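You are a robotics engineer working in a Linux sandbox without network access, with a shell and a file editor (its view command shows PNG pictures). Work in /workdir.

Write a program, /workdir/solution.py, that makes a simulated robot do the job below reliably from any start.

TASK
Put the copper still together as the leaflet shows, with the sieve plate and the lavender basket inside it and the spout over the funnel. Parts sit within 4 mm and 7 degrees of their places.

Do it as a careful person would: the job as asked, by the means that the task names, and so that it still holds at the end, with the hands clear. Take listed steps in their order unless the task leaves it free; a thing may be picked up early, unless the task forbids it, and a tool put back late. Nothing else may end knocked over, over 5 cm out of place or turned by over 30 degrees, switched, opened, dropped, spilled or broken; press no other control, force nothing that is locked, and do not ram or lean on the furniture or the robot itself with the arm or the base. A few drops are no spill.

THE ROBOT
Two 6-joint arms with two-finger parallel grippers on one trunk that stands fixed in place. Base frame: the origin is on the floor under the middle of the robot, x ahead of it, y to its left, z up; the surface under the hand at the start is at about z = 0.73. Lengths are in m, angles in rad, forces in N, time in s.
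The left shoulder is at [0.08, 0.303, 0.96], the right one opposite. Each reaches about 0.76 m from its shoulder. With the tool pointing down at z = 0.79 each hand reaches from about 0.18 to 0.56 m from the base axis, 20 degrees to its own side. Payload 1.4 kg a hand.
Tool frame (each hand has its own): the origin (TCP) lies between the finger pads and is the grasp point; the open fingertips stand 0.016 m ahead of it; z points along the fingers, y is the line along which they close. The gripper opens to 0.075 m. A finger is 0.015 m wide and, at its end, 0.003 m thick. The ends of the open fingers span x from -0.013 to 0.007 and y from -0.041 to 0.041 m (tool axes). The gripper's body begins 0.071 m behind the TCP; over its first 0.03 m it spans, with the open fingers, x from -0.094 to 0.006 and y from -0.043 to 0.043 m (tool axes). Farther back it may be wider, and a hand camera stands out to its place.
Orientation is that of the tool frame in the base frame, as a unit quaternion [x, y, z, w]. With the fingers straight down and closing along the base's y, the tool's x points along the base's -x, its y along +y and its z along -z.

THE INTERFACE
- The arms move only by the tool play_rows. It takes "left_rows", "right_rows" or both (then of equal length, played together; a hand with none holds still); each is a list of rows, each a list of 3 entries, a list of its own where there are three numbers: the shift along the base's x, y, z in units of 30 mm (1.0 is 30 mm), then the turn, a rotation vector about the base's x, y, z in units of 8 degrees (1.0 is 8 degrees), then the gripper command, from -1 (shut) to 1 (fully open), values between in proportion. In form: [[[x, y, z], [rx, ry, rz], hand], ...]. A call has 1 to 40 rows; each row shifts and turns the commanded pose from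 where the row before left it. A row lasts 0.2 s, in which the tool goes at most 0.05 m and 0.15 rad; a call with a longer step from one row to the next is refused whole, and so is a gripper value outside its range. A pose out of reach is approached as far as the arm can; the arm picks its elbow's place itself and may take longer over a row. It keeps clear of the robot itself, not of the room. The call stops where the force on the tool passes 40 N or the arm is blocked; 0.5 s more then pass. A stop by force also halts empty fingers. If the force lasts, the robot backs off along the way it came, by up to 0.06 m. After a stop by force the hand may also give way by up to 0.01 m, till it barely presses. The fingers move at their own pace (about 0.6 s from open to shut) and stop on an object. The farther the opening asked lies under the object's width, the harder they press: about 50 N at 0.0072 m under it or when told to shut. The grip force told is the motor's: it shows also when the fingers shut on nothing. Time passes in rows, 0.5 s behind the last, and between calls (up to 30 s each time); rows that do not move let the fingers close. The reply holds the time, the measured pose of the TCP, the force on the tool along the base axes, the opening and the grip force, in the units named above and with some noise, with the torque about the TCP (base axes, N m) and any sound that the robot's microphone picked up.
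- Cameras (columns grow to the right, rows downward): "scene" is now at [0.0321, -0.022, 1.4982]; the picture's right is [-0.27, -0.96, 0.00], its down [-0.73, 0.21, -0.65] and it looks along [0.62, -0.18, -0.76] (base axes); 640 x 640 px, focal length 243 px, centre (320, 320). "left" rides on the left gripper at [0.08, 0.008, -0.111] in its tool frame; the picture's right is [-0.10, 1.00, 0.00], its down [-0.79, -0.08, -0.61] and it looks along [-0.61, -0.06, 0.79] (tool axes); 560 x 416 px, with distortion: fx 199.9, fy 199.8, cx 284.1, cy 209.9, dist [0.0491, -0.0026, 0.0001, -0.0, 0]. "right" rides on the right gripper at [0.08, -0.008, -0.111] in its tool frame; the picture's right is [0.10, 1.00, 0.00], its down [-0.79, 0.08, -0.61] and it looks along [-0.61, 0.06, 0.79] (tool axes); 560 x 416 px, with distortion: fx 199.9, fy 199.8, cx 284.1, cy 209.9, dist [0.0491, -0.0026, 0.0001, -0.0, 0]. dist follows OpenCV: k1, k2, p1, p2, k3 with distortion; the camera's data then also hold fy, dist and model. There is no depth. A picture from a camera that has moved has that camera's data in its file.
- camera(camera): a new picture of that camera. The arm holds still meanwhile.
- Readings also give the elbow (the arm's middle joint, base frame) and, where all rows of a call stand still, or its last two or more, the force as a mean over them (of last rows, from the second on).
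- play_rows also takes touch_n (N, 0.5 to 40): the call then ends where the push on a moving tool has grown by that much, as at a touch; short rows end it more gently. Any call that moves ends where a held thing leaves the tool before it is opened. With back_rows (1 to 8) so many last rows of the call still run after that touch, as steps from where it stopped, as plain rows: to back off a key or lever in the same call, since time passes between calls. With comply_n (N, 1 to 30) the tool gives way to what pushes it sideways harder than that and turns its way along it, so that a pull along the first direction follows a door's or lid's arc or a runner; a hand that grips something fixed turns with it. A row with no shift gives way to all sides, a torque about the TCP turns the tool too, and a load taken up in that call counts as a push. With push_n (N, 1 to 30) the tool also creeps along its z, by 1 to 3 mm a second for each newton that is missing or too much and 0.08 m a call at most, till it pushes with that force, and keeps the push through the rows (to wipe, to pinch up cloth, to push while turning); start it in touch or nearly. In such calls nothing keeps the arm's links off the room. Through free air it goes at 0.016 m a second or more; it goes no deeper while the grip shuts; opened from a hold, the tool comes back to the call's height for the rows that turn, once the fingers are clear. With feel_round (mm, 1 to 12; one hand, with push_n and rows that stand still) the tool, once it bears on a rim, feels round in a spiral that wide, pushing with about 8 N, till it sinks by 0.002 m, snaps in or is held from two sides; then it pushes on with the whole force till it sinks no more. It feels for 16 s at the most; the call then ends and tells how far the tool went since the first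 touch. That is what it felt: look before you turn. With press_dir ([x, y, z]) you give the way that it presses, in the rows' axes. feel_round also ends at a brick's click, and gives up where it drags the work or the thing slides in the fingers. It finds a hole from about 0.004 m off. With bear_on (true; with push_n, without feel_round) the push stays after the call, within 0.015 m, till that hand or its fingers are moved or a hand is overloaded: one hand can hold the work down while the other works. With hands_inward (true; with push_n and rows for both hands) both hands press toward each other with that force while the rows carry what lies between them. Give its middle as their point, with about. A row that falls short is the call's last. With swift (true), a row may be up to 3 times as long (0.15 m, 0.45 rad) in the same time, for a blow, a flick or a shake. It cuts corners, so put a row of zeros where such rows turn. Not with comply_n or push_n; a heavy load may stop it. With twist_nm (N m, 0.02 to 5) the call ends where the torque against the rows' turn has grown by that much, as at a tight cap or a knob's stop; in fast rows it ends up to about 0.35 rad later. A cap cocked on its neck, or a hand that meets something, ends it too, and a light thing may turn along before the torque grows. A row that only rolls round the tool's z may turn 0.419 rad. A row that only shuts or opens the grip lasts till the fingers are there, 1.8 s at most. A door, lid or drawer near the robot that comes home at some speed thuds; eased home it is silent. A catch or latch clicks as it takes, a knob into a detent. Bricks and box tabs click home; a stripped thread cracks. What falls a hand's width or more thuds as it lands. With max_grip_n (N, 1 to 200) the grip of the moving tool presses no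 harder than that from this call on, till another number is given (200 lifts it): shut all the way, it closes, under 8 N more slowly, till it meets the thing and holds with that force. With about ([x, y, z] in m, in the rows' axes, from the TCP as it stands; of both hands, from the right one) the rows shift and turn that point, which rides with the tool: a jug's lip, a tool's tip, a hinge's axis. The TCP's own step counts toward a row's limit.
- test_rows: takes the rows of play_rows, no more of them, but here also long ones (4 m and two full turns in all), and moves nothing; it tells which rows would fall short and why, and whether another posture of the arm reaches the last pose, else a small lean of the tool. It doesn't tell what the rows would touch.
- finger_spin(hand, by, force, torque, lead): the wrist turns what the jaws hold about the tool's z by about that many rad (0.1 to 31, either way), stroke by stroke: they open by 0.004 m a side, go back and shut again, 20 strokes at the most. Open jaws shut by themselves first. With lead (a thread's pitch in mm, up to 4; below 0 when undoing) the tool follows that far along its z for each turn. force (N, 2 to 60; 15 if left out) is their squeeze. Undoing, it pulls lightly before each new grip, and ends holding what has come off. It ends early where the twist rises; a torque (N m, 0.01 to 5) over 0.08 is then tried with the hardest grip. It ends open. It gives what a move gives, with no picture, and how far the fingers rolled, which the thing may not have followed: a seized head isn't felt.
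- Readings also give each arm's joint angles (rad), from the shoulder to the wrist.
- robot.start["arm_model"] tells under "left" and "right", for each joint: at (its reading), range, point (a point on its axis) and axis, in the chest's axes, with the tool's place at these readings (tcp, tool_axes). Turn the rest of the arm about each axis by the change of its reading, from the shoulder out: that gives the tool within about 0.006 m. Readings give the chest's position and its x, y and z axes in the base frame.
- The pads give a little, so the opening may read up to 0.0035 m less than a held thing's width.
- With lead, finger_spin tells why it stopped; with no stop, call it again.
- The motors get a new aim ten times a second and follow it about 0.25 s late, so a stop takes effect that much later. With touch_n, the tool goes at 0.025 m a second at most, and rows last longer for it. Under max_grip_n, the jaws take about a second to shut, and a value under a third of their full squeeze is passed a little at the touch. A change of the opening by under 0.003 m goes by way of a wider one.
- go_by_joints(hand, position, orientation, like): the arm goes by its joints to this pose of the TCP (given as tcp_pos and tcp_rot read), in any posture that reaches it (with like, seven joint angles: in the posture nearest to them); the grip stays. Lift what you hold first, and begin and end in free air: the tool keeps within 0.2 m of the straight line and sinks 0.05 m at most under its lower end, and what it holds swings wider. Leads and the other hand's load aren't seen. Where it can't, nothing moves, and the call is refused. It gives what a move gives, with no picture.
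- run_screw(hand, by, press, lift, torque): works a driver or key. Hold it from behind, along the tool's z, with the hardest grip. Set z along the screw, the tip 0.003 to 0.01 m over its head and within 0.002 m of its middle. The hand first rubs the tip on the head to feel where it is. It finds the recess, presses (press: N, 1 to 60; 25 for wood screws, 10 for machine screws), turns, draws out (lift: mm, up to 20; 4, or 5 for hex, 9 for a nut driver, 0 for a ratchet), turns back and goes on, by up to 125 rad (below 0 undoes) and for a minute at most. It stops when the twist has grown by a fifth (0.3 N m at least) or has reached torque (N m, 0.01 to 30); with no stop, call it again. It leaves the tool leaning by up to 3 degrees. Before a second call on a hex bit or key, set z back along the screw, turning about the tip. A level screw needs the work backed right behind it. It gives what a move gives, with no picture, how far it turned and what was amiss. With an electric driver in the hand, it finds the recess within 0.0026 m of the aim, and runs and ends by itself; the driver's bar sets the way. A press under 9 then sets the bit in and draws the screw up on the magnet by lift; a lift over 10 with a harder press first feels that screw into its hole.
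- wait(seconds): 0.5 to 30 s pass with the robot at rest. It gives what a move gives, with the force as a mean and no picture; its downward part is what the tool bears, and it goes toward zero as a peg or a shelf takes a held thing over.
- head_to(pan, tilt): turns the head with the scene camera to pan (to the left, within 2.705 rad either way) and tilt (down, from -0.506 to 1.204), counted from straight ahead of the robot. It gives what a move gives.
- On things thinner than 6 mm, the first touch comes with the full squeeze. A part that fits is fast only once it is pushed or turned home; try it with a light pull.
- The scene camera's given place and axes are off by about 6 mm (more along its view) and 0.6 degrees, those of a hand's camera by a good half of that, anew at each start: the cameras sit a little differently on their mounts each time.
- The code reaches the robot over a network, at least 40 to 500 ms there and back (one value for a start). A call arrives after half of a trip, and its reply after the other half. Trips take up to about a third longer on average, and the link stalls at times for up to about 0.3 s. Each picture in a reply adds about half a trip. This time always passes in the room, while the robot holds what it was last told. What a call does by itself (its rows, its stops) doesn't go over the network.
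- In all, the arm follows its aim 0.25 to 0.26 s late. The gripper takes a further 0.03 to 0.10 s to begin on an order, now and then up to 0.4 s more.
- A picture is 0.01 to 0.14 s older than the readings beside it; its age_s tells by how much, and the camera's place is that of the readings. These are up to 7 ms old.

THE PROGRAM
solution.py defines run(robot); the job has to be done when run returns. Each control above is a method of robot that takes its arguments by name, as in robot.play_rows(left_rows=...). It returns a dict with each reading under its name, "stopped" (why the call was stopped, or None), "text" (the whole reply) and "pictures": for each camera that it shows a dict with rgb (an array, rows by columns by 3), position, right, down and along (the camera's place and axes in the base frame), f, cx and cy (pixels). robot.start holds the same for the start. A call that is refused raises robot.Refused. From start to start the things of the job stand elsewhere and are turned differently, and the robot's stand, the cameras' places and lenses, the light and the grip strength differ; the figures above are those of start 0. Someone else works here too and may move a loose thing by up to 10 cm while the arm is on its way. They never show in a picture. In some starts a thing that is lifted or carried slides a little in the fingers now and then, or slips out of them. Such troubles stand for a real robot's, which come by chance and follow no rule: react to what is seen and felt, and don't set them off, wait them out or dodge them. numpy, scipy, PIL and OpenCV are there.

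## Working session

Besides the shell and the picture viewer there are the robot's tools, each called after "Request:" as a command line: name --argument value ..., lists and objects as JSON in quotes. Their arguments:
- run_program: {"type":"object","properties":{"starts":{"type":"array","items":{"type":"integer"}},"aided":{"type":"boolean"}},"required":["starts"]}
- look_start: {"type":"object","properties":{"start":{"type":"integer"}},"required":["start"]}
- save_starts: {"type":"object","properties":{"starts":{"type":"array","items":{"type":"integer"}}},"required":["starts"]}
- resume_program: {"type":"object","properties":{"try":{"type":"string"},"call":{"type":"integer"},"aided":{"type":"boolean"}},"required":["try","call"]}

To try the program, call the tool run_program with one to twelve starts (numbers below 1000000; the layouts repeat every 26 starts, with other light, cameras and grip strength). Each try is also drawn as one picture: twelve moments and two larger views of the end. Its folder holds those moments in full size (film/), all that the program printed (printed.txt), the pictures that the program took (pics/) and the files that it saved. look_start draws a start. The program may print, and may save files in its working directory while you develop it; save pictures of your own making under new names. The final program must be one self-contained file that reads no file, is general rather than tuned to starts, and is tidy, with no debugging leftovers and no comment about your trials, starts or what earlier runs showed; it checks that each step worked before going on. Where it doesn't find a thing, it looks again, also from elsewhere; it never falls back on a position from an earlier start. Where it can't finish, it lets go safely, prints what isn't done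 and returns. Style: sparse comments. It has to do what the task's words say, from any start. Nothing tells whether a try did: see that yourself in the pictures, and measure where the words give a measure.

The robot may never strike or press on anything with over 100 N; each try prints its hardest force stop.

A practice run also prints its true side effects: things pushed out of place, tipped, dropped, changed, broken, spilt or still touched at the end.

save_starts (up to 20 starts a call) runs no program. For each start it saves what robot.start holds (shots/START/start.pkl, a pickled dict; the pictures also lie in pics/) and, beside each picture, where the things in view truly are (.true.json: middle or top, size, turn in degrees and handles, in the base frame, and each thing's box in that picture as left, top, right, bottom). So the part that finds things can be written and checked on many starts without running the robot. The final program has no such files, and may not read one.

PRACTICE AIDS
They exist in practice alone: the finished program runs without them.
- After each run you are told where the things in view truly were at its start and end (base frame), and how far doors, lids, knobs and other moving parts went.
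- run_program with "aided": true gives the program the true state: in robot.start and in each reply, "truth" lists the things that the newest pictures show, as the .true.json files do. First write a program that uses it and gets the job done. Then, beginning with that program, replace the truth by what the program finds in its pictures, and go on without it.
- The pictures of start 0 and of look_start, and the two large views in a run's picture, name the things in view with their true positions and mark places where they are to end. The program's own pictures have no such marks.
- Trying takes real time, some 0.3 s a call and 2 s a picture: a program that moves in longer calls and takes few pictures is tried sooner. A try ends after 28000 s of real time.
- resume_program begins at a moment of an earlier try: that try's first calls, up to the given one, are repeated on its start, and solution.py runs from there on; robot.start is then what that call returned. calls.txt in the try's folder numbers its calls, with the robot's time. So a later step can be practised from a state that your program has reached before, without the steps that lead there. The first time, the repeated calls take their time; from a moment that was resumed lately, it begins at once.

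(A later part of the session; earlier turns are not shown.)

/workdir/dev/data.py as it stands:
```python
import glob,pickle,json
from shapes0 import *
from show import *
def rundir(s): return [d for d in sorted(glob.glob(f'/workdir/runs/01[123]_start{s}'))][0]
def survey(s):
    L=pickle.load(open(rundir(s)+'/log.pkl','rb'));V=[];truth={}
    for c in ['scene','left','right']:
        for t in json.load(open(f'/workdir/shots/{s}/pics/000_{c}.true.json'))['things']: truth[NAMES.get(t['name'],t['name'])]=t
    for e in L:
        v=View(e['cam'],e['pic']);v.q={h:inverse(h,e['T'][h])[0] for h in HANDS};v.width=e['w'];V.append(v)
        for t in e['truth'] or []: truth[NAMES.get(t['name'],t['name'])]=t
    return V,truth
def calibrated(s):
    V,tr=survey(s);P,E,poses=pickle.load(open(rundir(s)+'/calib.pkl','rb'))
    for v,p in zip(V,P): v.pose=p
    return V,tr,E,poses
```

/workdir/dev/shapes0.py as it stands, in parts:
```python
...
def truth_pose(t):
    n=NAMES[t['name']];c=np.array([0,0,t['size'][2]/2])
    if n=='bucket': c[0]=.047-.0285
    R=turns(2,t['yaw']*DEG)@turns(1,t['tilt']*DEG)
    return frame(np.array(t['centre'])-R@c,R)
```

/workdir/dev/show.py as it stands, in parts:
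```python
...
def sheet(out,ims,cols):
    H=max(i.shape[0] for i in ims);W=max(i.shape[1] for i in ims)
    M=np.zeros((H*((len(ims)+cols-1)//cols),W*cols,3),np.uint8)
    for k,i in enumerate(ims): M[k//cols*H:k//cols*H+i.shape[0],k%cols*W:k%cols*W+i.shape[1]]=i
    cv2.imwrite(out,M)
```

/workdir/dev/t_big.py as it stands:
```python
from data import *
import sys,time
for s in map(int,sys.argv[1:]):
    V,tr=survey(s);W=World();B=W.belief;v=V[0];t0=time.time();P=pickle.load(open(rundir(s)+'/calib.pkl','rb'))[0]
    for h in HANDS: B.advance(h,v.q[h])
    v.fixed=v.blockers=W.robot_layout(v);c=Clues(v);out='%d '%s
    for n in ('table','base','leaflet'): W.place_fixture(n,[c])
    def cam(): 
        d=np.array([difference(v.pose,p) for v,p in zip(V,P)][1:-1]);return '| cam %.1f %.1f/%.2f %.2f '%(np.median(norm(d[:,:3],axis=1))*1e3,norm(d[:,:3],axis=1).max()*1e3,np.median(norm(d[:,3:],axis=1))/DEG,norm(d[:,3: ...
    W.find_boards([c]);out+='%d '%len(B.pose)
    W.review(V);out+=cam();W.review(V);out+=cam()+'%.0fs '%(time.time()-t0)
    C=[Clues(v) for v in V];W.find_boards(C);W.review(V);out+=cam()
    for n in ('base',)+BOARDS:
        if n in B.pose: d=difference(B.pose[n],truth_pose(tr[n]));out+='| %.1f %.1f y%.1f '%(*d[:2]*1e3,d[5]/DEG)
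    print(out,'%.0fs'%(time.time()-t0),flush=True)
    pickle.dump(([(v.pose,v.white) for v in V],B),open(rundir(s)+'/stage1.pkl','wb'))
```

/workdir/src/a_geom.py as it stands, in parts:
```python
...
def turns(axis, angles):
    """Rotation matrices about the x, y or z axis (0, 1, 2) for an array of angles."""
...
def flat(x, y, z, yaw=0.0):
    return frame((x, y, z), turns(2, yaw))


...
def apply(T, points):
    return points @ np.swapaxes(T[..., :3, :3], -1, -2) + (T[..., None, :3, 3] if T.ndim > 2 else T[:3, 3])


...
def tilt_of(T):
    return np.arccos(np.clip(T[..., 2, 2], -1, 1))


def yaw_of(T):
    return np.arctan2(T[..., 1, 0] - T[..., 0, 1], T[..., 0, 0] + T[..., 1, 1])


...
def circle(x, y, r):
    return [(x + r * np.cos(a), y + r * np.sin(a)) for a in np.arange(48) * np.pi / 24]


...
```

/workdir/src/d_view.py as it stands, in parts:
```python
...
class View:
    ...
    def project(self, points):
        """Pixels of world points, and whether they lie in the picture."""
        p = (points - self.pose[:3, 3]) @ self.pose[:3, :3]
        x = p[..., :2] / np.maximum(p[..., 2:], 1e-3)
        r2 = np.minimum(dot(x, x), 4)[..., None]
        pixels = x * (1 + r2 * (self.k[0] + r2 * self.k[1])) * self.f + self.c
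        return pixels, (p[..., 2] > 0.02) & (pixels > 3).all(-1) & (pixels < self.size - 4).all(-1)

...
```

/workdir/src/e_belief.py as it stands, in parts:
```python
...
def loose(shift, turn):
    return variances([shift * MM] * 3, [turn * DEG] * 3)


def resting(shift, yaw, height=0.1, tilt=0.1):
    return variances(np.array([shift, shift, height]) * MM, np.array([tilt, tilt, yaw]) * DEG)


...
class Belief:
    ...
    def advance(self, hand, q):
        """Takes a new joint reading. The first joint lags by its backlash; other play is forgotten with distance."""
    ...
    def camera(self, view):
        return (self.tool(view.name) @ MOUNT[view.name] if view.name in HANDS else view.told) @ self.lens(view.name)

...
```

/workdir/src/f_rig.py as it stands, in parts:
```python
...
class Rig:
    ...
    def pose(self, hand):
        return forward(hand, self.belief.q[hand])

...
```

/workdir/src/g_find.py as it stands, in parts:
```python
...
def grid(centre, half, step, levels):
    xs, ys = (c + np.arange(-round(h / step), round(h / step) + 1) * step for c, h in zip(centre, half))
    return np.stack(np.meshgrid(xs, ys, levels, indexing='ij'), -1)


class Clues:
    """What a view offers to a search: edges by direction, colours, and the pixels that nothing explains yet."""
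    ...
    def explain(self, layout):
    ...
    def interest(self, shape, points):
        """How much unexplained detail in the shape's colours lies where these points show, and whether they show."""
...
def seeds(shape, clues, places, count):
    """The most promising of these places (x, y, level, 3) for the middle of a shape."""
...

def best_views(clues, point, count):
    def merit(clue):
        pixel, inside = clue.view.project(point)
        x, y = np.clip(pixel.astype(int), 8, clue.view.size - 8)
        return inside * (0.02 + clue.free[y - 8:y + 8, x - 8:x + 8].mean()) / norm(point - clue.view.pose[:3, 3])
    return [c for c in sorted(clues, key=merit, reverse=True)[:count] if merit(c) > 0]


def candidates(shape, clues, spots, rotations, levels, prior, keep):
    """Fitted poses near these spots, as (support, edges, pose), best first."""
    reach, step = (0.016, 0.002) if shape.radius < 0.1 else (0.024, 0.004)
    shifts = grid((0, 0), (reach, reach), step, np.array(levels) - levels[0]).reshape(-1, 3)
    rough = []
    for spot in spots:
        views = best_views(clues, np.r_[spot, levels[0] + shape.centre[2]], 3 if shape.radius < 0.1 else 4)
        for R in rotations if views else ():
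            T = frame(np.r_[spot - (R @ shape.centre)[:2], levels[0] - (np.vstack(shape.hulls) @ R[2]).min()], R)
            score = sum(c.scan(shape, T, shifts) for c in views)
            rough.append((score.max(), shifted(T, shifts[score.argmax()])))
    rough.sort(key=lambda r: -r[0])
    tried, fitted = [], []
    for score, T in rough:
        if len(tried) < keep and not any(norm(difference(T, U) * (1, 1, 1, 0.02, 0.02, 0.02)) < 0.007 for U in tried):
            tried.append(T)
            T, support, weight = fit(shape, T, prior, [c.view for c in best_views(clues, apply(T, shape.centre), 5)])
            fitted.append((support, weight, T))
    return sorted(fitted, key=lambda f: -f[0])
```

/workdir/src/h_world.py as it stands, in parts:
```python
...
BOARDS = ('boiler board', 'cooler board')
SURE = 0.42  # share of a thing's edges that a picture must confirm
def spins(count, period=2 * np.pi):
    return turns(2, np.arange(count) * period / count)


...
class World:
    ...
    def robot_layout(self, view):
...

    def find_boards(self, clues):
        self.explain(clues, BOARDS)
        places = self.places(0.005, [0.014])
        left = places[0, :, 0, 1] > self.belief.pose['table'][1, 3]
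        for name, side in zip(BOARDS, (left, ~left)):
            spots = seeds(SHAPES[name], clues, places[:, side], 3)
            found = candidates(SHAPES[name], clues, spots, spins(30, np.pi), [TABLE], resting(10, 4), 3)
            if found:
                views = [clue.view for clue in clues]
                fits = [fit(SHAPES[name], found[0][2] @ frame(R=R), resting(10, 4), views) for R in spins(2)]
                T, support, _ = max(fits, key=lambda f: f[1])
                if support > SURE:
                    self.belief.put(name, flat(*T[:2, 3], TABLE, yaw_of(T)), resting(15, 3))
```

View /workdir/pics/a.png

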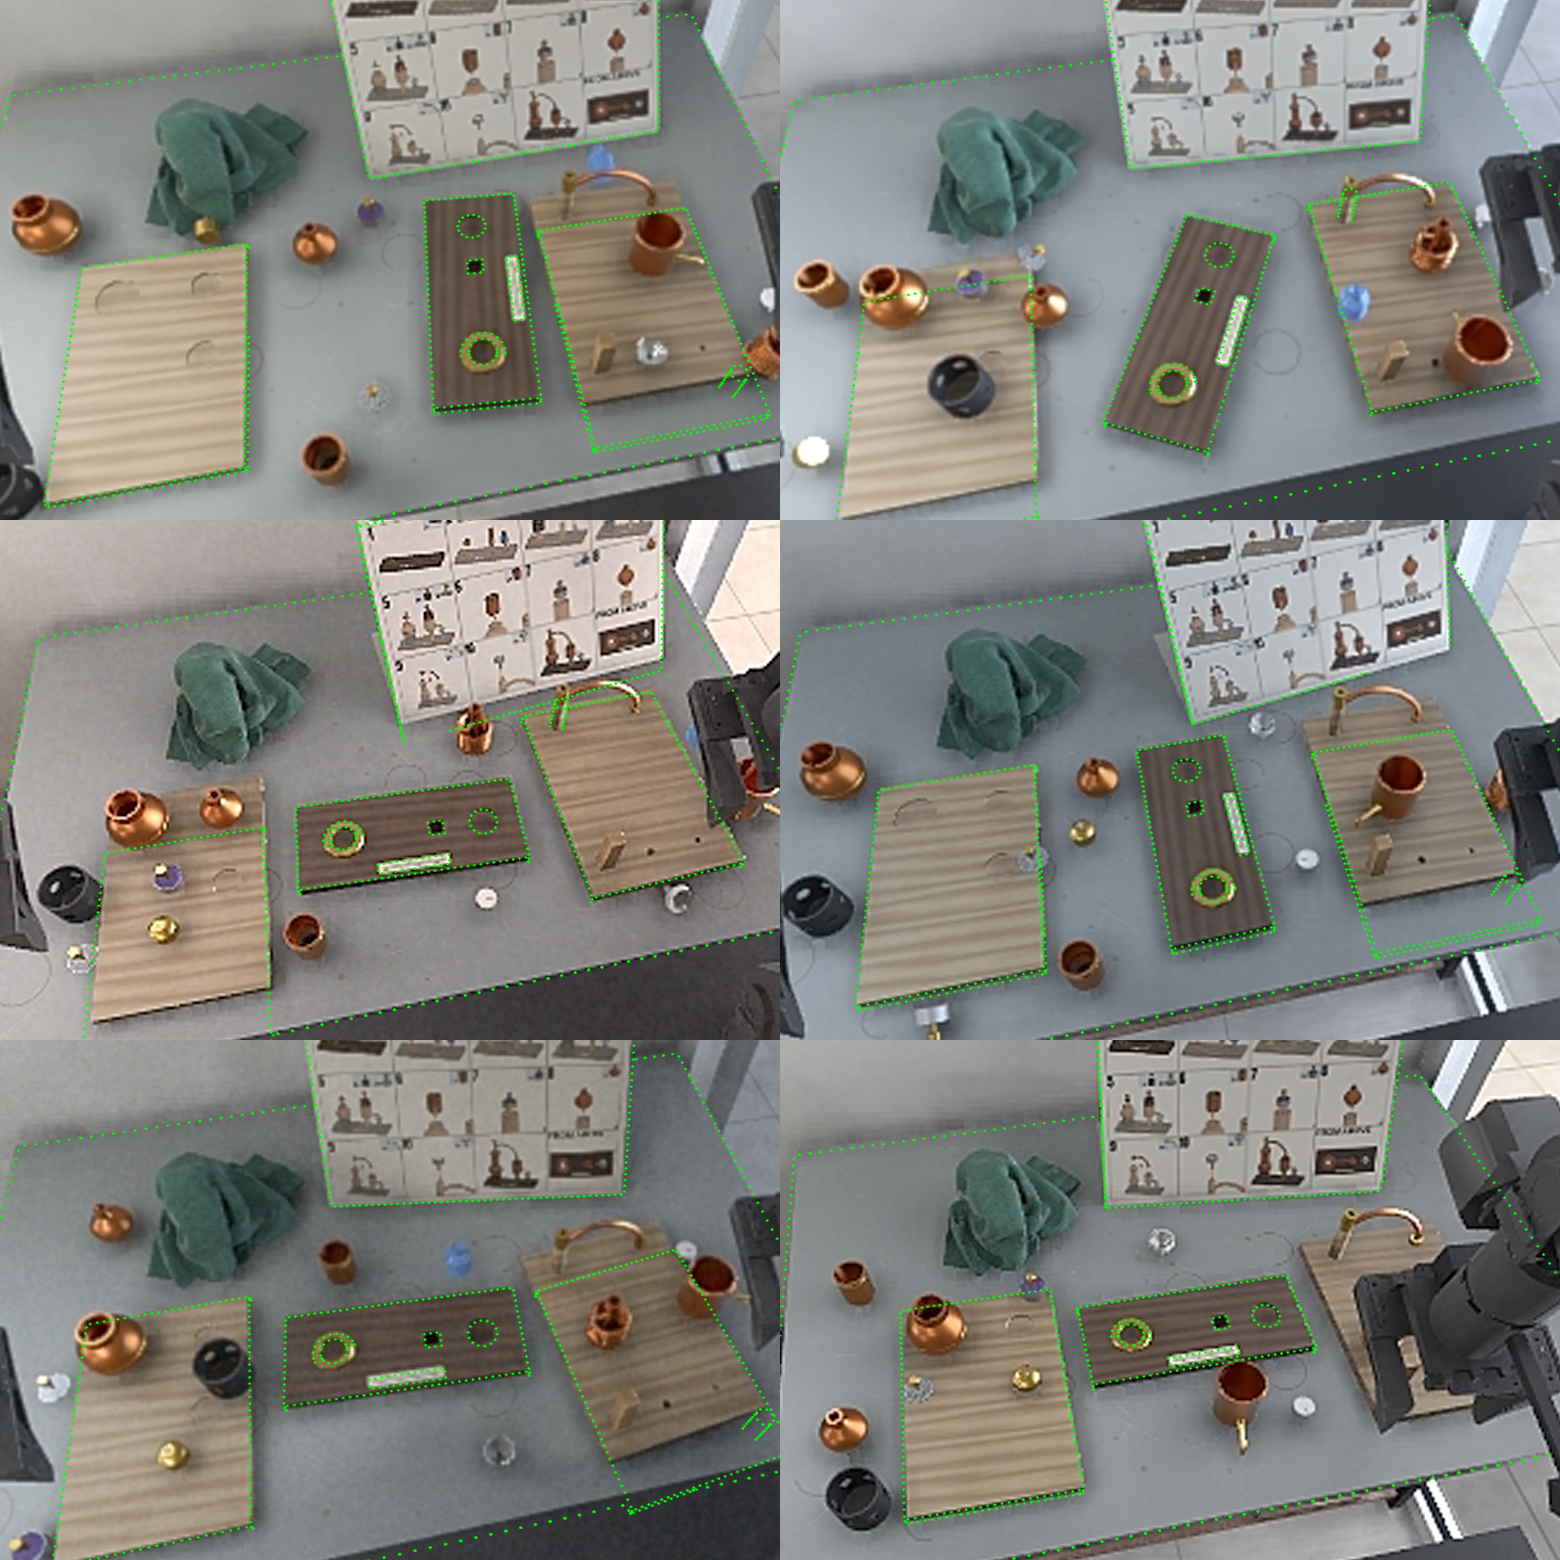

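```bash
cd /workdir; python - <<'E'
import re
p='src/h_world.py';s=open(p).read()
i=s.index("    def find_boards")
s=s[:i]+'''    def find_boards(self, clues):
        self.explain(clues, BOARDS)
        places = self.places(0.005, [0.014])[:, :, 0]
        wood = ground_map(clues, places, LIKENESS[PINE] - LIKENESS[GREY])
        left = places[..., 1] > self.belief.pose['table'][1, 3]
        for name, side in zip(BOARDS, (left, ~left)):
            spot, R = best_patch(wood * side, places, (0.1, 0.145))
            rotations = [R @ turns(2, (half + a) * DEG) for half in (0, 180) for a in (-3, 0, 3)]
            found = candidates(SHAPES[name], clues, [spot], rotations, [TABLE], resting(10, 4), 4, 8)
            if found and found[0][0] > SURE:
                self.belief.put(name, flat(*found[0][2][:2, 3], TABLE, yaw_of(found[0][2])), resting(15, 3))
'''
open(p,'w').write(s)
p='src/g_find.py';s=open(p).read()
s=s.replace('''def best_views(''','''def ground_map(clues, places, worth):
    """The mean worth of the colours that the views show at these places."""
    total, weight = 0, 0.05
    for clue in clues:
        pixels, inside = clue.view.project(places)
        x, y = np.moveaxis(pixels.astype(int) * inside[..., None], -1, 0)
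        share = inside * clue.free[y, x] * 0.3 / norm(places - clue.view.pose[:3, 3], axis=-1)
        total, weight = total + share * worth[clue.bins[y, x]], weight + share
    return total / weight


def best_patch(values, places, half):
    """Middle and rotation of the rectangle that covers the most value on a grid."""
    step, options = norm(places[1, 0] - places[0, 0]), []
    cells = grid((0, 0), [norm(half)] * 2, step, [0])[:, :, 0]
    for R in spins(45, np.pi):
        kernel = (abs(cells @ R)[..., :2] < half).all(-1)
        score = cv2.filter2D(values, -1, kernel / kernel.sum(), borderType=cv2.BORDER_CONSTANT)
        options.append((score.max(), places.reshape(-1, 3)[score.argmax(), :2], R))
    return max(options, key=lambda o: o[0])[1:]


def best_views(''')
s=s.replace("def candidates(shape, clues, spots, rotations, levels, prior, keep):","def candidates(shape, clues, spots, rotations, levels, prior, keep, looks=5):")
s=s.replace("best_views(clues, apply(T, shape.centre), 5)]","best_views(clues, apply(T, shape.centre), looks)]")
open(p,'w').write(s)
E
cd dev; export OMP_NUM_THREADS=1; (python t_big.py $(seq 0 12) > /tmp/o1 2>&1 &  python t_big.py $(seq 13 25) > /tmp/o2 2>&1; wait); cat /tmp/o1 /tmp/o2
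```

```text
0 5 | cam 6.7 8.2/0.31 0.52 | cam 7.3 9.9/0.52 0.66 6s | cam 5.0 7.8/0.53 0.67 | 3.9 2.4 y-0.0 | 1.7 1.7 y-179.7 | 6.5 1.3 y0.9  10s
1 5 | cam 9.4 11.4/0.61 0.99 | cam 8.5 10.5/0.79 1.11 7s | cam 9.0 12.5/0.77 1.13 | 3.5 10.3 y0.5 | -0.1 9.9 y-179.1 | 8.0 10.0 y1.0  11s
2 5 | cam 3.0 5.7/0.54 0.67 | cam 3.1 4.7/0.42 0.52 7s | cam 2.7 4.8/0.37 0.41 | -3.0 -0.7 y-0.4 | -1.1 -1.3 y0.0 | -4.8 -0.3 y-0.4  11s
3 5 | cam 7.9 10.8/0.24 0.47 | cam 3.0 4.8/0.24 0.35 8s | cam 1.5 3.4/0.13 0.23 | -0.1 0.7 y-0.1 | 0.2 0.4 y-0.1 | 0.1 0.3 y-0.0  11s
4 5 | cam 5.5 9.4/0.47 0.74 | cam 4.9 10.3/0.68 1.35 8s | cam 5.4 9.9/0.69 1.30 | 5.3 3.1 y0.8 | 1.6 2.8 y-179.4 | 8.2 4.7 y0.5  11s
5 5 | cam 7.8 11.7/0.35 0.75 | cam 8.8 10.9/0.49 0.61 8s | cam 9.2 11.2/0.50 0.65 | -10.1 -1.9 y-0.6 | -7.2 -1.6 y-0.3 | -13.1 -0.7 y-0.4  11s
6 5 | cam 12.5 17.6/0.30 0.76 | cam 4.7 9.8/0.58 0.81 8s | cam 4.2 9.9/0.81 1.00 | 0.2 -3.3 y-0.8 | 4.4 -2.9 y179.1 | -4.0 -2.9 y-1.0  11s
7 5 | cam 5.3 12.7/0.32 0.57 | cam 10.0 12.9/0.37 0.63 7s | cam 11.7 16.2/0.46 0.78 | 10.6 4.5 y0.8 | 8.4 2.8 y0.8 | 12.8 4.4 y0.9  11s
8 5 | cam 6.2 7.5/0.51 0.67 | cam 7.5 8.5/0.52 0.64 7s | cam 8.5 9.5/0.56 0.72 | 8.6 -6.3 y-0.0 | 9.3 -5.6 y179.8 | 7.0 -6.2 y-0.2  11s
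9 5 | cam 7.1 8.3/0.35 0.65 | cam 5.3 6.7/0.50 0.95 7s | cam 7.4 8.9/0.44 0.68 | -6.9 5.3 y0.5 | -8.6 4.8 y0.2 | -5.7 5.2 y0.3  11s
10 5 | cam 7.7 12.9/0.67 0.97 | cam 7.6 11.7/0.99 1.19 8s | cam 7.6 10.5/1.01 1.15 | -4.3 6.8 y0.9 | -8.5 5.9 y-179.1 | 0.5 6.6 y1.0  12s
11 5 | cam 3.2 4.8/0.33 0.42 | cam 3.6 4.5/0.17 0.36 8s | cam 4.7 8.0/0.38 0.54 | -5.5 -1.2 y-0.9 | -3.4 -0.9 y179.5 | -7.9 -0.6 y-0.8  12s
12 5 | cam 4.6 7.1/0.89 1.01 | cam 4.5 6.0/0.84 0.95 12s | cam 4.6 7.1/0.88 0.93 | -0.2 -4.6 y-1.1 | 4.0 -3.2 y-0.9 | -4.3 -3.1 y-1.0  15s
13 5 | cam 6.3 8.4/0.33 0.71 | cam 5.0 6.2/0.21 0.47 7s | cam 4.9 8.6/0.44 0.58 | -5.3 0.8 y-0.8 | -3.7 0.6 y-0.4 | -7.3 0.5 y-0.4  11s
14 5 | cam 7.6 9.7/0.20 0.80 | cam 6.5 8.0/0.37 0.68 8s | cam 5.3 7.2/0.42 0.58 | -0.3 -5.8 y-0.8 | 2.1 -6.6 y-0.5 | -3.4 -6.3 y-1.0  12s
15 5 | cam 10.9 18.9/0.58 1.02 | cam 11.1 14.5/0.82 0.98 8s | cam 7.0 9.0/0.65 0.84 | 7.1 -6.5 y-0.4 | 8.3 -6.1 y179.7 | 6.6 -8.0 y-0.7  11s
16 5 | cam 2.7 5.0/0.38 0.64 | cam 2.8 5.4/0.18 0.37 7s | cam 3.7 4.2/0.30 0.44 | -2.4 2.2 y-0.2 | -3.4 2.9 y-0.1 | -2.4 2.8 y0.1  11s
17 5 | cam 16.4 19.8/0.90 1.13 | cam 15.2 21.6/1.03 1.33 8s | cam 15.5 20.5/0.96 1.37 | -14.6 6.2 y1.2 | -19.7 6.6 y0.9 | -10.6 6.7 y1.0  11s
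18 5 | cam 3.3 5.8/0.30 0.48 | cam 2.3 3.5/0.29 0.49 6s | cam 3.7 6.1/0.42 0.54 | 3.1 -0.9 y-0.1 | 1.7 -1.1 y0.3 | 4.1 -0.1 y0.3  9s
19 5 | cam 6.0 6.7/0.34 0.45 | cam 5.2 6.9/0.30 0.44 7s | cam 5.5 5.9/0.27 0.52 | -6.6 2.0 y0.7 | -7.5 1.1 y0.1 | -5.6 1.7 y0.1  10s
20 5 | cam 5.1 7.8/0.25 0.84 | cam 6.2 9.2/0.47 0.93 7s | cam 8.2 12.2/0.50 1.05 | 8.7 4.1 y0.2 | 6.2 4.4 y0.5 | 11.0 4.7 y0.8  11s
21 5 | cam 5.0 9.1/0.41 0.50 | cam 3.4 6.1/0.41 0.44 8s | cam 3.9 5.5/0.41 0.46 | 0.4 2.0 y-0.2 | 1.9 2.5 y179.7 | -1.3 2.4 y-0.4  11s
22 5 | cam 5.3 7.4/0.36 0.68 | cam 5.3 8.3/0.45 0.65 7s | cam 4.6 7.8/0.54 0.71 | -0.1 -6.1 y-1.0 | 3.1 -6.7 y-0.6 | -3.1 -5.3 y-0.7  11s
23 5 | cam 5.0 6.8/0.86 1.05 | cam 4.5 6.6/0.81 0.90 8s | cam 4.7 7.7/0.92 1.01 | -2.1 -3.1 y-0.6 | 2.9 -3.4 y179.0 | -6.9 -3.1 y-1.3  12s
24 5 | cam 4.2 8.1/0.24 0.54 | cam 4.4 7.5/0.53 0.69 8s | cam 7.1 10.9/0.91 1.08 | -5.3 -5.5 y-0.8 | -1.6 -6.0 y179.3 | -9.2 -4.3 y-0.7  11s
25 5 | cam 6.4 10.4/0.29 0.77 | cam 4.5 7.2/0.47 0.77 9s | cam 4.6 8.0/0.60 0.94 | 4.1 -1.0 y-0.6 | 5.6 -1.5 y179.7 | 0.5 -0.3 y-0.5  15s
```

```bash
cd /workdir/dev; cat > t_small0.py <<'E'
from data import *
import sys,time
def load(s):
    V,tr=survey(s);PW,B=pickle.load(open(rundir(s)+'/stage1.pkl','rb'));W=World();W.belief=B
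    now=dict(B.q)
    for v,(p,w) in zip(V,PW):
        v.pose,v.white=p,w
        for h in HANDS: B.advance(h,v.q[h])
        L=W.robot_layout(v)
        if v.name in HANDS:
            D=v.pose@inv(B.camera(v));L=[(n,sh,D@T if n.startswith(v.name) else T) for n,sh,T in L]
        v.fixed=L
    G=B.pose['base']@inv(truth_pose(tr['base']))
    return V,tr,W,G
if __name__=='__main__':
  for s in map(int,sys.argv[1:]):
    V,tr,W,G=load(s);C=[Clues(v) for v in V];W.explain(C);t0=time.time()
    print('start',s)
    for n,part in PARTS.items():
        t=time.time();sh=part.shape
        spots=seeds(sh,C,W.places(0.005,sh.centre[2]+np.array([0,.014])),8)
        c=apply(G,np.array(tr[n]['centre']));d=[norm(p-c[:2]) for p in spots];t1=time.time()
        rots={0:spins(1),4:spins(6,np.pi/2),1:spins(24)}[part.ways]
        F=candidates(sh,C,spots,rots,LEVELS,loose(3,6),4)
        print('  %-11s T%3d seed %d %2.0f |'%(n,tr[n]['tilt'],np.argmin(d),min(d)*1e3),' '.join('%.2f/%3d e%3.0f t%2.0f;'%(a,w,norm(apply(T,sh.centre)-c)*1e3,tilt_of(T)/DEG) for a,w,T in F),'%.1f %.1f'%(t1-t,time.time()-t1))
E
export OMP_NUM_THREADS=1; (python t_small0.py 0 3 > /tmp/o1 2>&1 &  python t_small0.py 9 14 > /tmp/o2 2>&1; wait); cat /tmp/o1 /tmp/o2
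```

```text
start 0
  flask       T  0 seed 0 14 | 0.66/ 84 e  7 t 2; 0.65/ 97 e  7 t 2; 0.48/100 e  6 t 1; 0.22/104 e 24 t 2; 0.3 0.3
  pillar      T  0 seed 3 441 | 0.26/269 e484 t 2; 0.25/288 e485 t 1; 0.20/250 e488 t 5; 0.17/327 e430 t 5; 0.3 1.2
  burner      T  0 seed 0  1 | 0.61/246 e  2 t 1; 0.44/237 e  2 t 5; 0.30/186 e136 t10; 0.25/182 e134 t 5; 0.2 0.4
  funnel      T  0 seed 0 360 | 0.22/331 e374 t 4; 0.21/338 e413 t 9; 0.12/312 e392 t 6; 0.12/338 e352 t10; 0.3 0.5
  stove       T  0 seed 0 17 | 0.69/486 e  3 t 0; 0.68/490 e  3 t 0; 0.57/404 e  2 t 4; 0.46/503 e 11 t 2; 0.3 0.5
  bucket      T  0 seed 7 139 | 0.34/774 e579 t 1; 0.32/687 e577 t 4; 0.31/620 e611 t 4; 0.28/643 e612 t 2; 0.3 8.1
  boiler      T  0 seed 6  6 | 0.61/762 e  2 t 0; 0.60/760 e  2 t 0; 0.50/738 e  2 t 1; 0.16/607 e740 t 3; 0.3 0.7
  coil        T  0 seed 5 21 | 0.45/387 e  8 t 6; 0.27/343 e736 t 4; 0.26/353 e734 t 8; 0.26/512 e752 t 5; 0.3 0.5
  sieve       T 41 seed 1  6 | 0.42/266 e  4 t14; 0.22/163 e 75 t 2; 0.19/242 e 65 t 5; 0.12/127 e168 t 8; 0.2 0.4
  column      T  0 seed 0 87 | 0.43/508 e644 t 6; 0.40/678 e145 t 1; 0.33/660 e145 t 2; 0.29/512 e 85 t 7; 0.3 0.7
  basket      T  0 seed 1  0 | 0.55/361 e  2 t 1; 0.23/369 e 98 t15; 0.22/415 e160 t 4; 0.20/390 e 82 t 4; 0.2 0.4
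  helmet      T  0 seed 0 12 | 0.68/360 e  0 t 0; 0.38/329 e643 t 2; 0.28/337 e100 t 7; 0.25/343 e106 t 5; 0.2 0.5
  swan        T  0 seed 7 179 | 0.20/514 e501 t 7; 0.17/489 e608 t 5; 0.16/514 e606 t 3; 0.16/433 e190 t 3; 0.2 7.5
  thermometer T  0 seed 0 199 | 0.24/261 e265 t 3; 0.18/254 e402 t 8; 0.17/273 e207 t 6; 0.11/251 e342 t 8; 0.2 0.4
start 3
  flask       T 90 seed 0 10 | 0.27/223 e 20 t12; 0.19/189 e 11 t 4; 0.11/207 e 20 t 2; 0.10/199 e 16 t 5; 0.3 0.3
  pillar      T  0 seed 3  8 | 0.66/223 e  1 t 0; 0.66/223 e  1 t 1; 0.66/223 e  1 t 0; 0.33/212 e  9 t 0; 0.3 1.1
  burner      T 90 seed 0  3 | 0.42/224 e  9 t 5; 0.31/213 e404 t14; 0.26/260 e326 t10; 0.21/233 e402 t 4; 0.2 0.4
  funnel      T  0 seed 1 424 | 0.19/208 e820 t 4; 0.14/291 e468 t 8; 0.12/292 e584 t 8; 0.10/265 e763 t 5; 0.2 0.4
  stove       T  0 seed 2 15 | 0.61/264 e  3 t 0; 0.61/265 e  2 t 0; 0.57/236 e  8 t 3; 0.39/260 e 17 t 5; 0.2 0.4
  bucket      T  0 seed 0 440 | 0.35/467 e796 t 8; 0.33/467 e792 t 5; 0.31/503 e776 t 4; 0.30/485 e782 t 3; 0.2 6.4
  boiler      T  0 seed 3 12 | 0.58/586 e  5 t 1; 0.58/586 e  5 t 1; 0.58/565 e  4 t 1; 0.12/748 e351 t 3; 0.3 0.6
  coil        T 22 seed 1 571 | 0.27/324 e903 t 7; 0.27/262 e907 t12; 0.25/236 e917 t 3; 0.25/410 e573 t 8; 0.3 0.4
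  sieve       T  0 seed 6  1 | 0.66/252 e  1 t 2; 0.24/231 e323 t 5; 0.22/201 e329 t 5; 0.12/ 79 e135 t 3; 0.2 0.4
  column      T  0 seed 4 262 | 0.39/454 e489 t 4; 0.39/447 e491 t 5; 0.34/482 e479 t11; 0.18/536 e262 t 3; 0.3 0.5
  basket      T  0 seed 2  4 | 0.43/301 e  1 t 3; 0.36/388 e257 t 5; 0.15/330 e210 t 6; 0.14/375 e258 t 4; 0.2 0.5
  helmet      T  0 seed 0  1 | 0.64/325 e  2 t 0; 0.39/323 e329 t10; 0.38/319 e333 t11; 0.37/308 e339 t10; 0.2 0.4
  swan        T  0 seed 1 383 | 0.19/436 e711 t 6; 0.19/431 e710 t 7; 0.18/485 e706 t 5; 0.18/448 e708 t 6; 0.3 6.1
  thermometer T  0 seed 1 553 | 0.16/258 e588 t18; 0.16/219 e934 t 4; 0.15/191 e955 t 5; 0.14/237 e545 t 3; 0.2 0.3
start 9
  flask       T  0 seed 0  8 | 0.70/249 e  1 t 0; 0.41/192 e  6 t 0; 0.29/147 e 27 t 3; 0.16/255 e 19 t 2; 0.2 0.3
  pillar      T  0 seed 0  8 | 0.68/203 e  1 t 0; 0.68/203 e  1 t 0; 0.52/204 e  2 t 2; 0.42/196 e  3 t 1; 0.2 1.2
  burner      T131 seed 0  5 | 0.39/248 e 11 t13; 0.29/189 e393 t 4; 0.26/163 e393 t 8; 0.23/181 e398 t 9; 0.3 0.4
  funnel      T  0 seed 3 118 | 0.25/313 e700 t 0; 0.19/354 e567 t 2; 0.13/349 e127 t 3; 0.09/337 e773 t 8; 0.2 0.4
  stove       T  0 seed 3 16 | 0.64/525 e  2 t 0; 0.64/526 e  2 t 0; 0.40/499 e 11 t 2; 0.38/492 e 12 t 2; 0.3 0.5
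  bucket      T  0 seed 6 114 | 0.35/561 e681 t 3; 0.35/702 e683 t 4; 0.33/694 e655 t 3; 0.33/704 e684 t 3; 0.2 7.7
  boiler      T  0 seed 4 18 | 0.55/708 e  2 t 1; 0.55/702 e  3 t 1; 0.50/666 e  6 t 1; 0.19/686 e664 t 1; 0.2 0.5
  coil        T  0 seed 0 15 | 0.60/475 e  1 t 1; 0.24/457 e650 t 3; 0.21/342 e659 t 4; 0.19/401 e481 t 2; 0.2 0.4
  sieve       T 43 seed 2  3 | 0.31/203 e  2 t 9; 0.27/235 e320 t 8; 0.22/214 e327 t 5; 0.11/120 e245 t 3; 0.2 0.3
  column      T  0 seed 4 81 | 0.50/541 e751 t 4; 0.27/624 e 97 t 2; 0.24/510 e 95 t 6; 0.23/611 e 82 t 4; 0.2 0.5
  basket      T  0 seed 0  4 | 0.39/441 e  2 t 2; 0.28/363 e243 t10; 0.23/369 e 83 t 2; 0.17/322 e282 t 5; 0.2 0.4
  helmet      T  7 seed 2 12 | 0.66/387 e  3 t 7; 0.65/384 e  2 t 7; 0.38/394 e476 t 1; 0.30/386 e187 t 4; 0.2 0.5
  swan        T  0 seed 2 81 | 0.25/402 e103 t 4; 0.23/417 e 97 t 4; 0.21/449 e113 t 2; 0.18/449 e 91 t 1; 0.2 8.0
  thermometer T  0 seed 4 84 | 0.19/271 e580 t 4; 0.19/252 e654 t13; 0.18/294 e593 t 6; 0.14/286 e553 t 5; 0.2 0.4
start 14
  flask       T  0 seed 0  6 | 0.68/197 e  3 t 0; 0.42/228 e 11 t 5; 0.41/152 e 13 t 1; 0.28/226 e 10 t11; 0.4 0.6
  pillar      T  0 seed 1  5 | 0.65/207 e  3 t 2; 0.64/207 e  3 t 2; 0.50/204 e  3 t 1; 0.23/314 e223 t 1; 0.3 1.1
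  burner      T  0 seed 0  7 | 0.47/263 e  1 t 1; 0.29/225 e376 t 4; 0.27/260 e 75 t 8; 0.24/207 e373 t10; 0.2 0.5
  funnel      T  0 seed 5 177 | 0.22/284 e781 t 3; 0.17/246 e904 t 6; 0.14/324 e185 t 4; 0.09/255 e855 t 6; 0.2 0.4
  stove       T  0 seed 5 20 | 0.65/489 e  2 t 0; 0.64/421 e  2 t 1; 0.64/419 e  2 t 1; 0.55/414 e  4 t 2; 0.3 0.6
  bucket      T  0 seed 4 171 | 0.36/509 e707 t 7; 0.36/473 e704 t 8; 0.34/494 e695 t 7; 0.34/518 e686 t 7; 0.3 6.2
  boiler      T  0 seed 0  8 | 0.63/613 e  4 t 0; 0.62/616 e  4 t 0; 0.62/616 e  4 t 0; 0.62/619 e  4 t 0; 0.2 0.5
  coil        T 90 seed 4 26 | 0.34/110 e857 t 1; 0.31/331 e866 t 6; 0.27/246 e866 t 6; 0.26/247 e876 t 5; 0.2 0.3
  sieve       T  9 seed 5  8 | 0.64/227 e  2 t 8; 0.21/ 71 e416 t 1; 0.18/250 e 79 t 5; 0.15/127 e419 t 4; 0.2 0.3
  column      T  0 seed 1 74 | 0.41/464 e323 t 3; 0.40/472 e321 t 3; 0.33/514 e309 t14; 0.28/380 e667 t 6; 0.2 0.5
  basket      T  0 seed 1  1 | 0.46/292 e113 t 8; 0.42/443 e  2 t 2; 0.18/298 e337 t 3; 0.11/384 e334 t 1; 0.2 0.4
  helmet      T  7 seed 7 364 | 0.42/248 e856 t 7; 0.42/334 e383 t11; 0.38/308 e404 t 4; 0.37/312 e405 t10; 0.2 0.3
  swan        T  0 seed 4 169 | 0.19/405 e687 t 7; 0.18/456 e692 t 7; 0.16/426 e695 t 4; 0.16/439 e688 t 4; 0.2 5.8
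  thermometer T  0 seed 3 286 | 0.33/227 e593 t 6; 0.16/208 e747 t 4; 0.16/186 e786 t 6; 0.14/260 e311 t 7; 0.3 0.4
```

```bash
cd /workdir/dev; cat > t_seed.py <<'E'
from t_small0 import *
ims=[]
for s in map(int,sys.argv[1:]):
    V,tr,W,G=load(s);C=[Clues(v) for v in V];W.explain(C)
    for n in ['funnel','bucket','swan','pillar']:
        sh=SHAPES[n];P=W.places(0.005,sh.centre[2]+np.array([0,.014]))
        values, shares = zip(*(c.interest(sh, P) for c in C))
        score = (np.sum(np.multiply(values, shares), 0) / (np.sum(shares, 0) + 0.7)).max(2)
        im=cv2.cvtColor(cv2.resize((np.clip(score/score.max(),0,1)*255).astype(np.uint8),None,fx=3,fy=3),cv2.COLOR_GRAY2BGR)
        for m in PARTS:
            c=(apply(G,np.array(tr[m]['centre']))-P[0,0,0])/.005*3+1
            cv2.circle(im,(int(c[1]),int(c[0])),9,(0,0,255) if m==n else (0,160,0),1)
        ims.append(np.ascontiguousarray(im[::-1,::-1]))
sheet('../pics/a.png',ims,2)
E
python t_seed.py 0 14
```

```text
(no output)
```

View /workdir/pics/a.png

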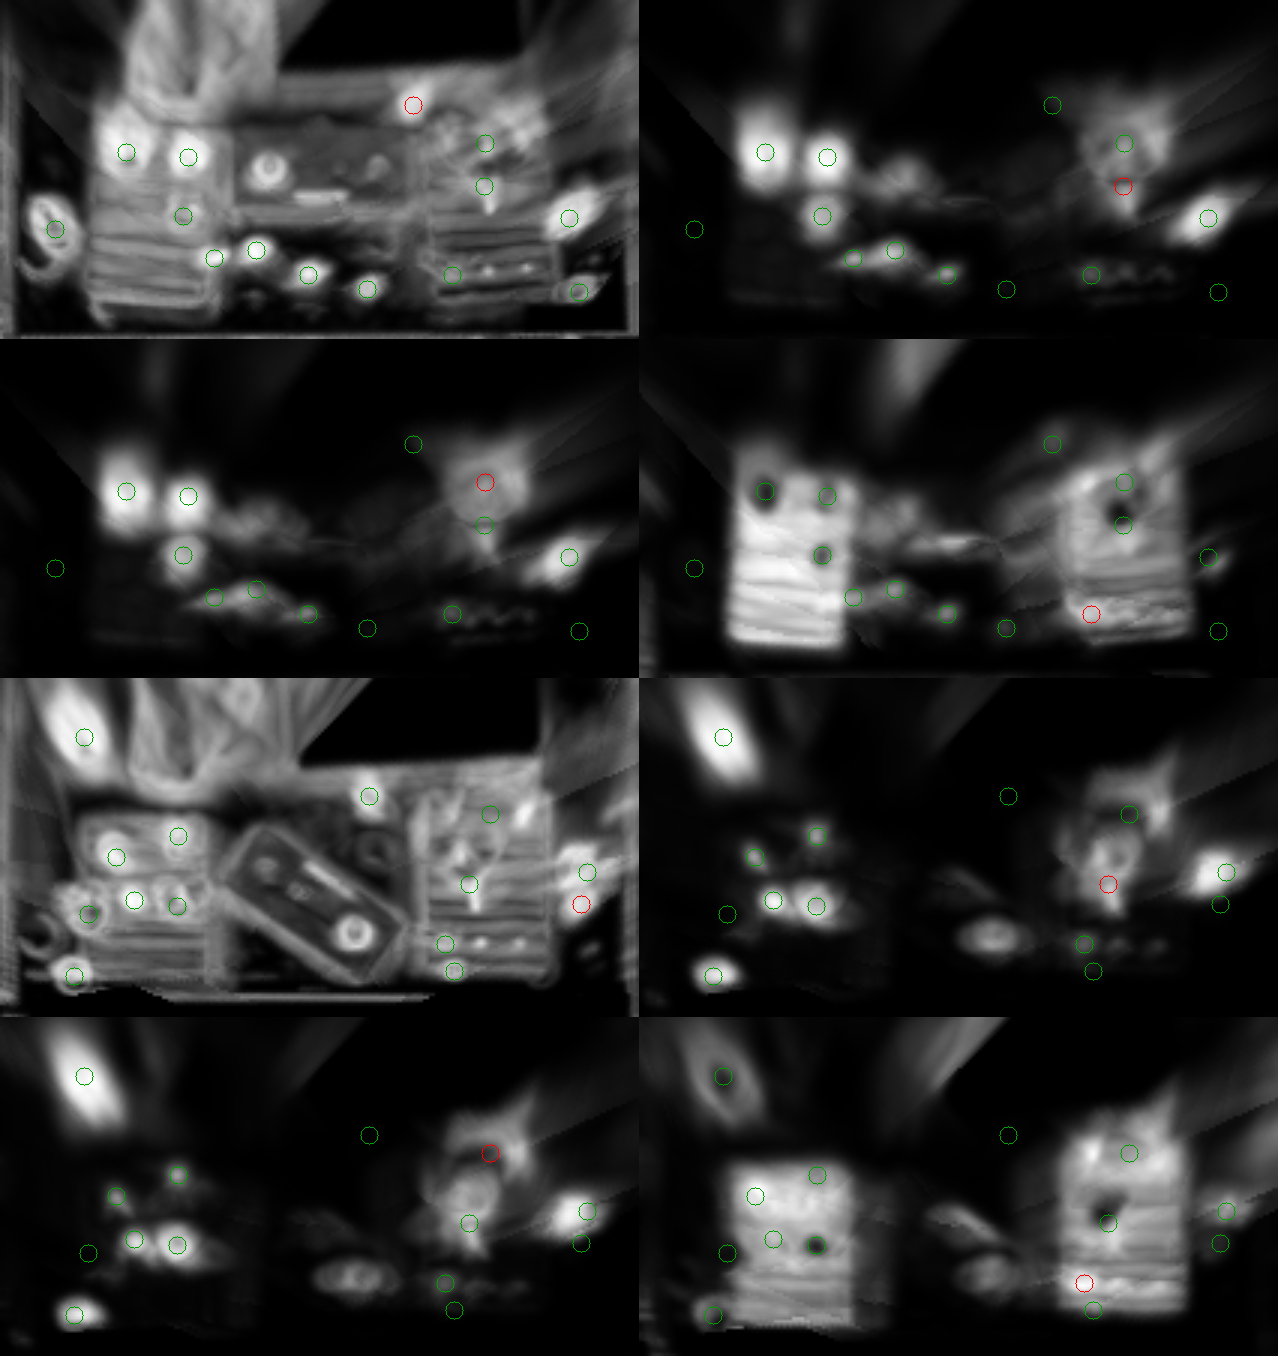

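```bash
cd /workdir; python - <<'E'
import pickle
D=pickle.load(open('dev/truths.pkl','rb'))
import numpy as np
print(type(D),list(D[0])[:20])
for n in D[0]:
    z=sorted(set(round((T[n]['centre'][2]-T[n]['size'][2]/2-.73)*1e3) for T in D.values() if n in T and not T[n].get('tilt')))
    print(n,z,D[0][n]['size'])
E
```

```text
<class 'dict'> ['base', 'burner', 'stove', 'boiler', 'sieve', 'column', 'basket', 'helmet', 'pillar', 'flask', 'funnel', 'bucket', 'coil', 'swan', 'thermometer', 'boiler board', 'cooler board', 'still leaflet']
base [0] [0.29, 0.12, 0.022]
burner [0, 8, 12] [0.03, 0.03, 0.032]
stove [0, 12] [0.058, 0.057, 0.048]
boiler [0, 8] [0.074, 0.074, 0.07]
sieve [0, 12] [0.034, 0.034, 0.027]
column [0, 8] [0.043, 0.043, 0.052]
basket [0, 12] [0.034, 0.034, 0.038]
helmet [0, 8] [0.056, 0.056, 0.056]
pillar [4] [0.018, 0.018, 0.078]
flask [0, 16] [0.034, 0.034, 0.048]
funnel [0, 4] [0.034, 0.034, 0.03]
bucket [0, 16] [0.094, 0.057, 0.07]
coil [0, 16] [0.05, 0.05, 0.078]
swan [7] [0.137, 0.018, 0.091]
thermometer [0, 3] [0.026, 0.026, 0.031]
boiler board [0] [0.2, 0.29, 0.012]
cooler board [0] [0.2, 0.29, 0.072]
still leaflet [0] [0.42, 0.193, 0.265]
```

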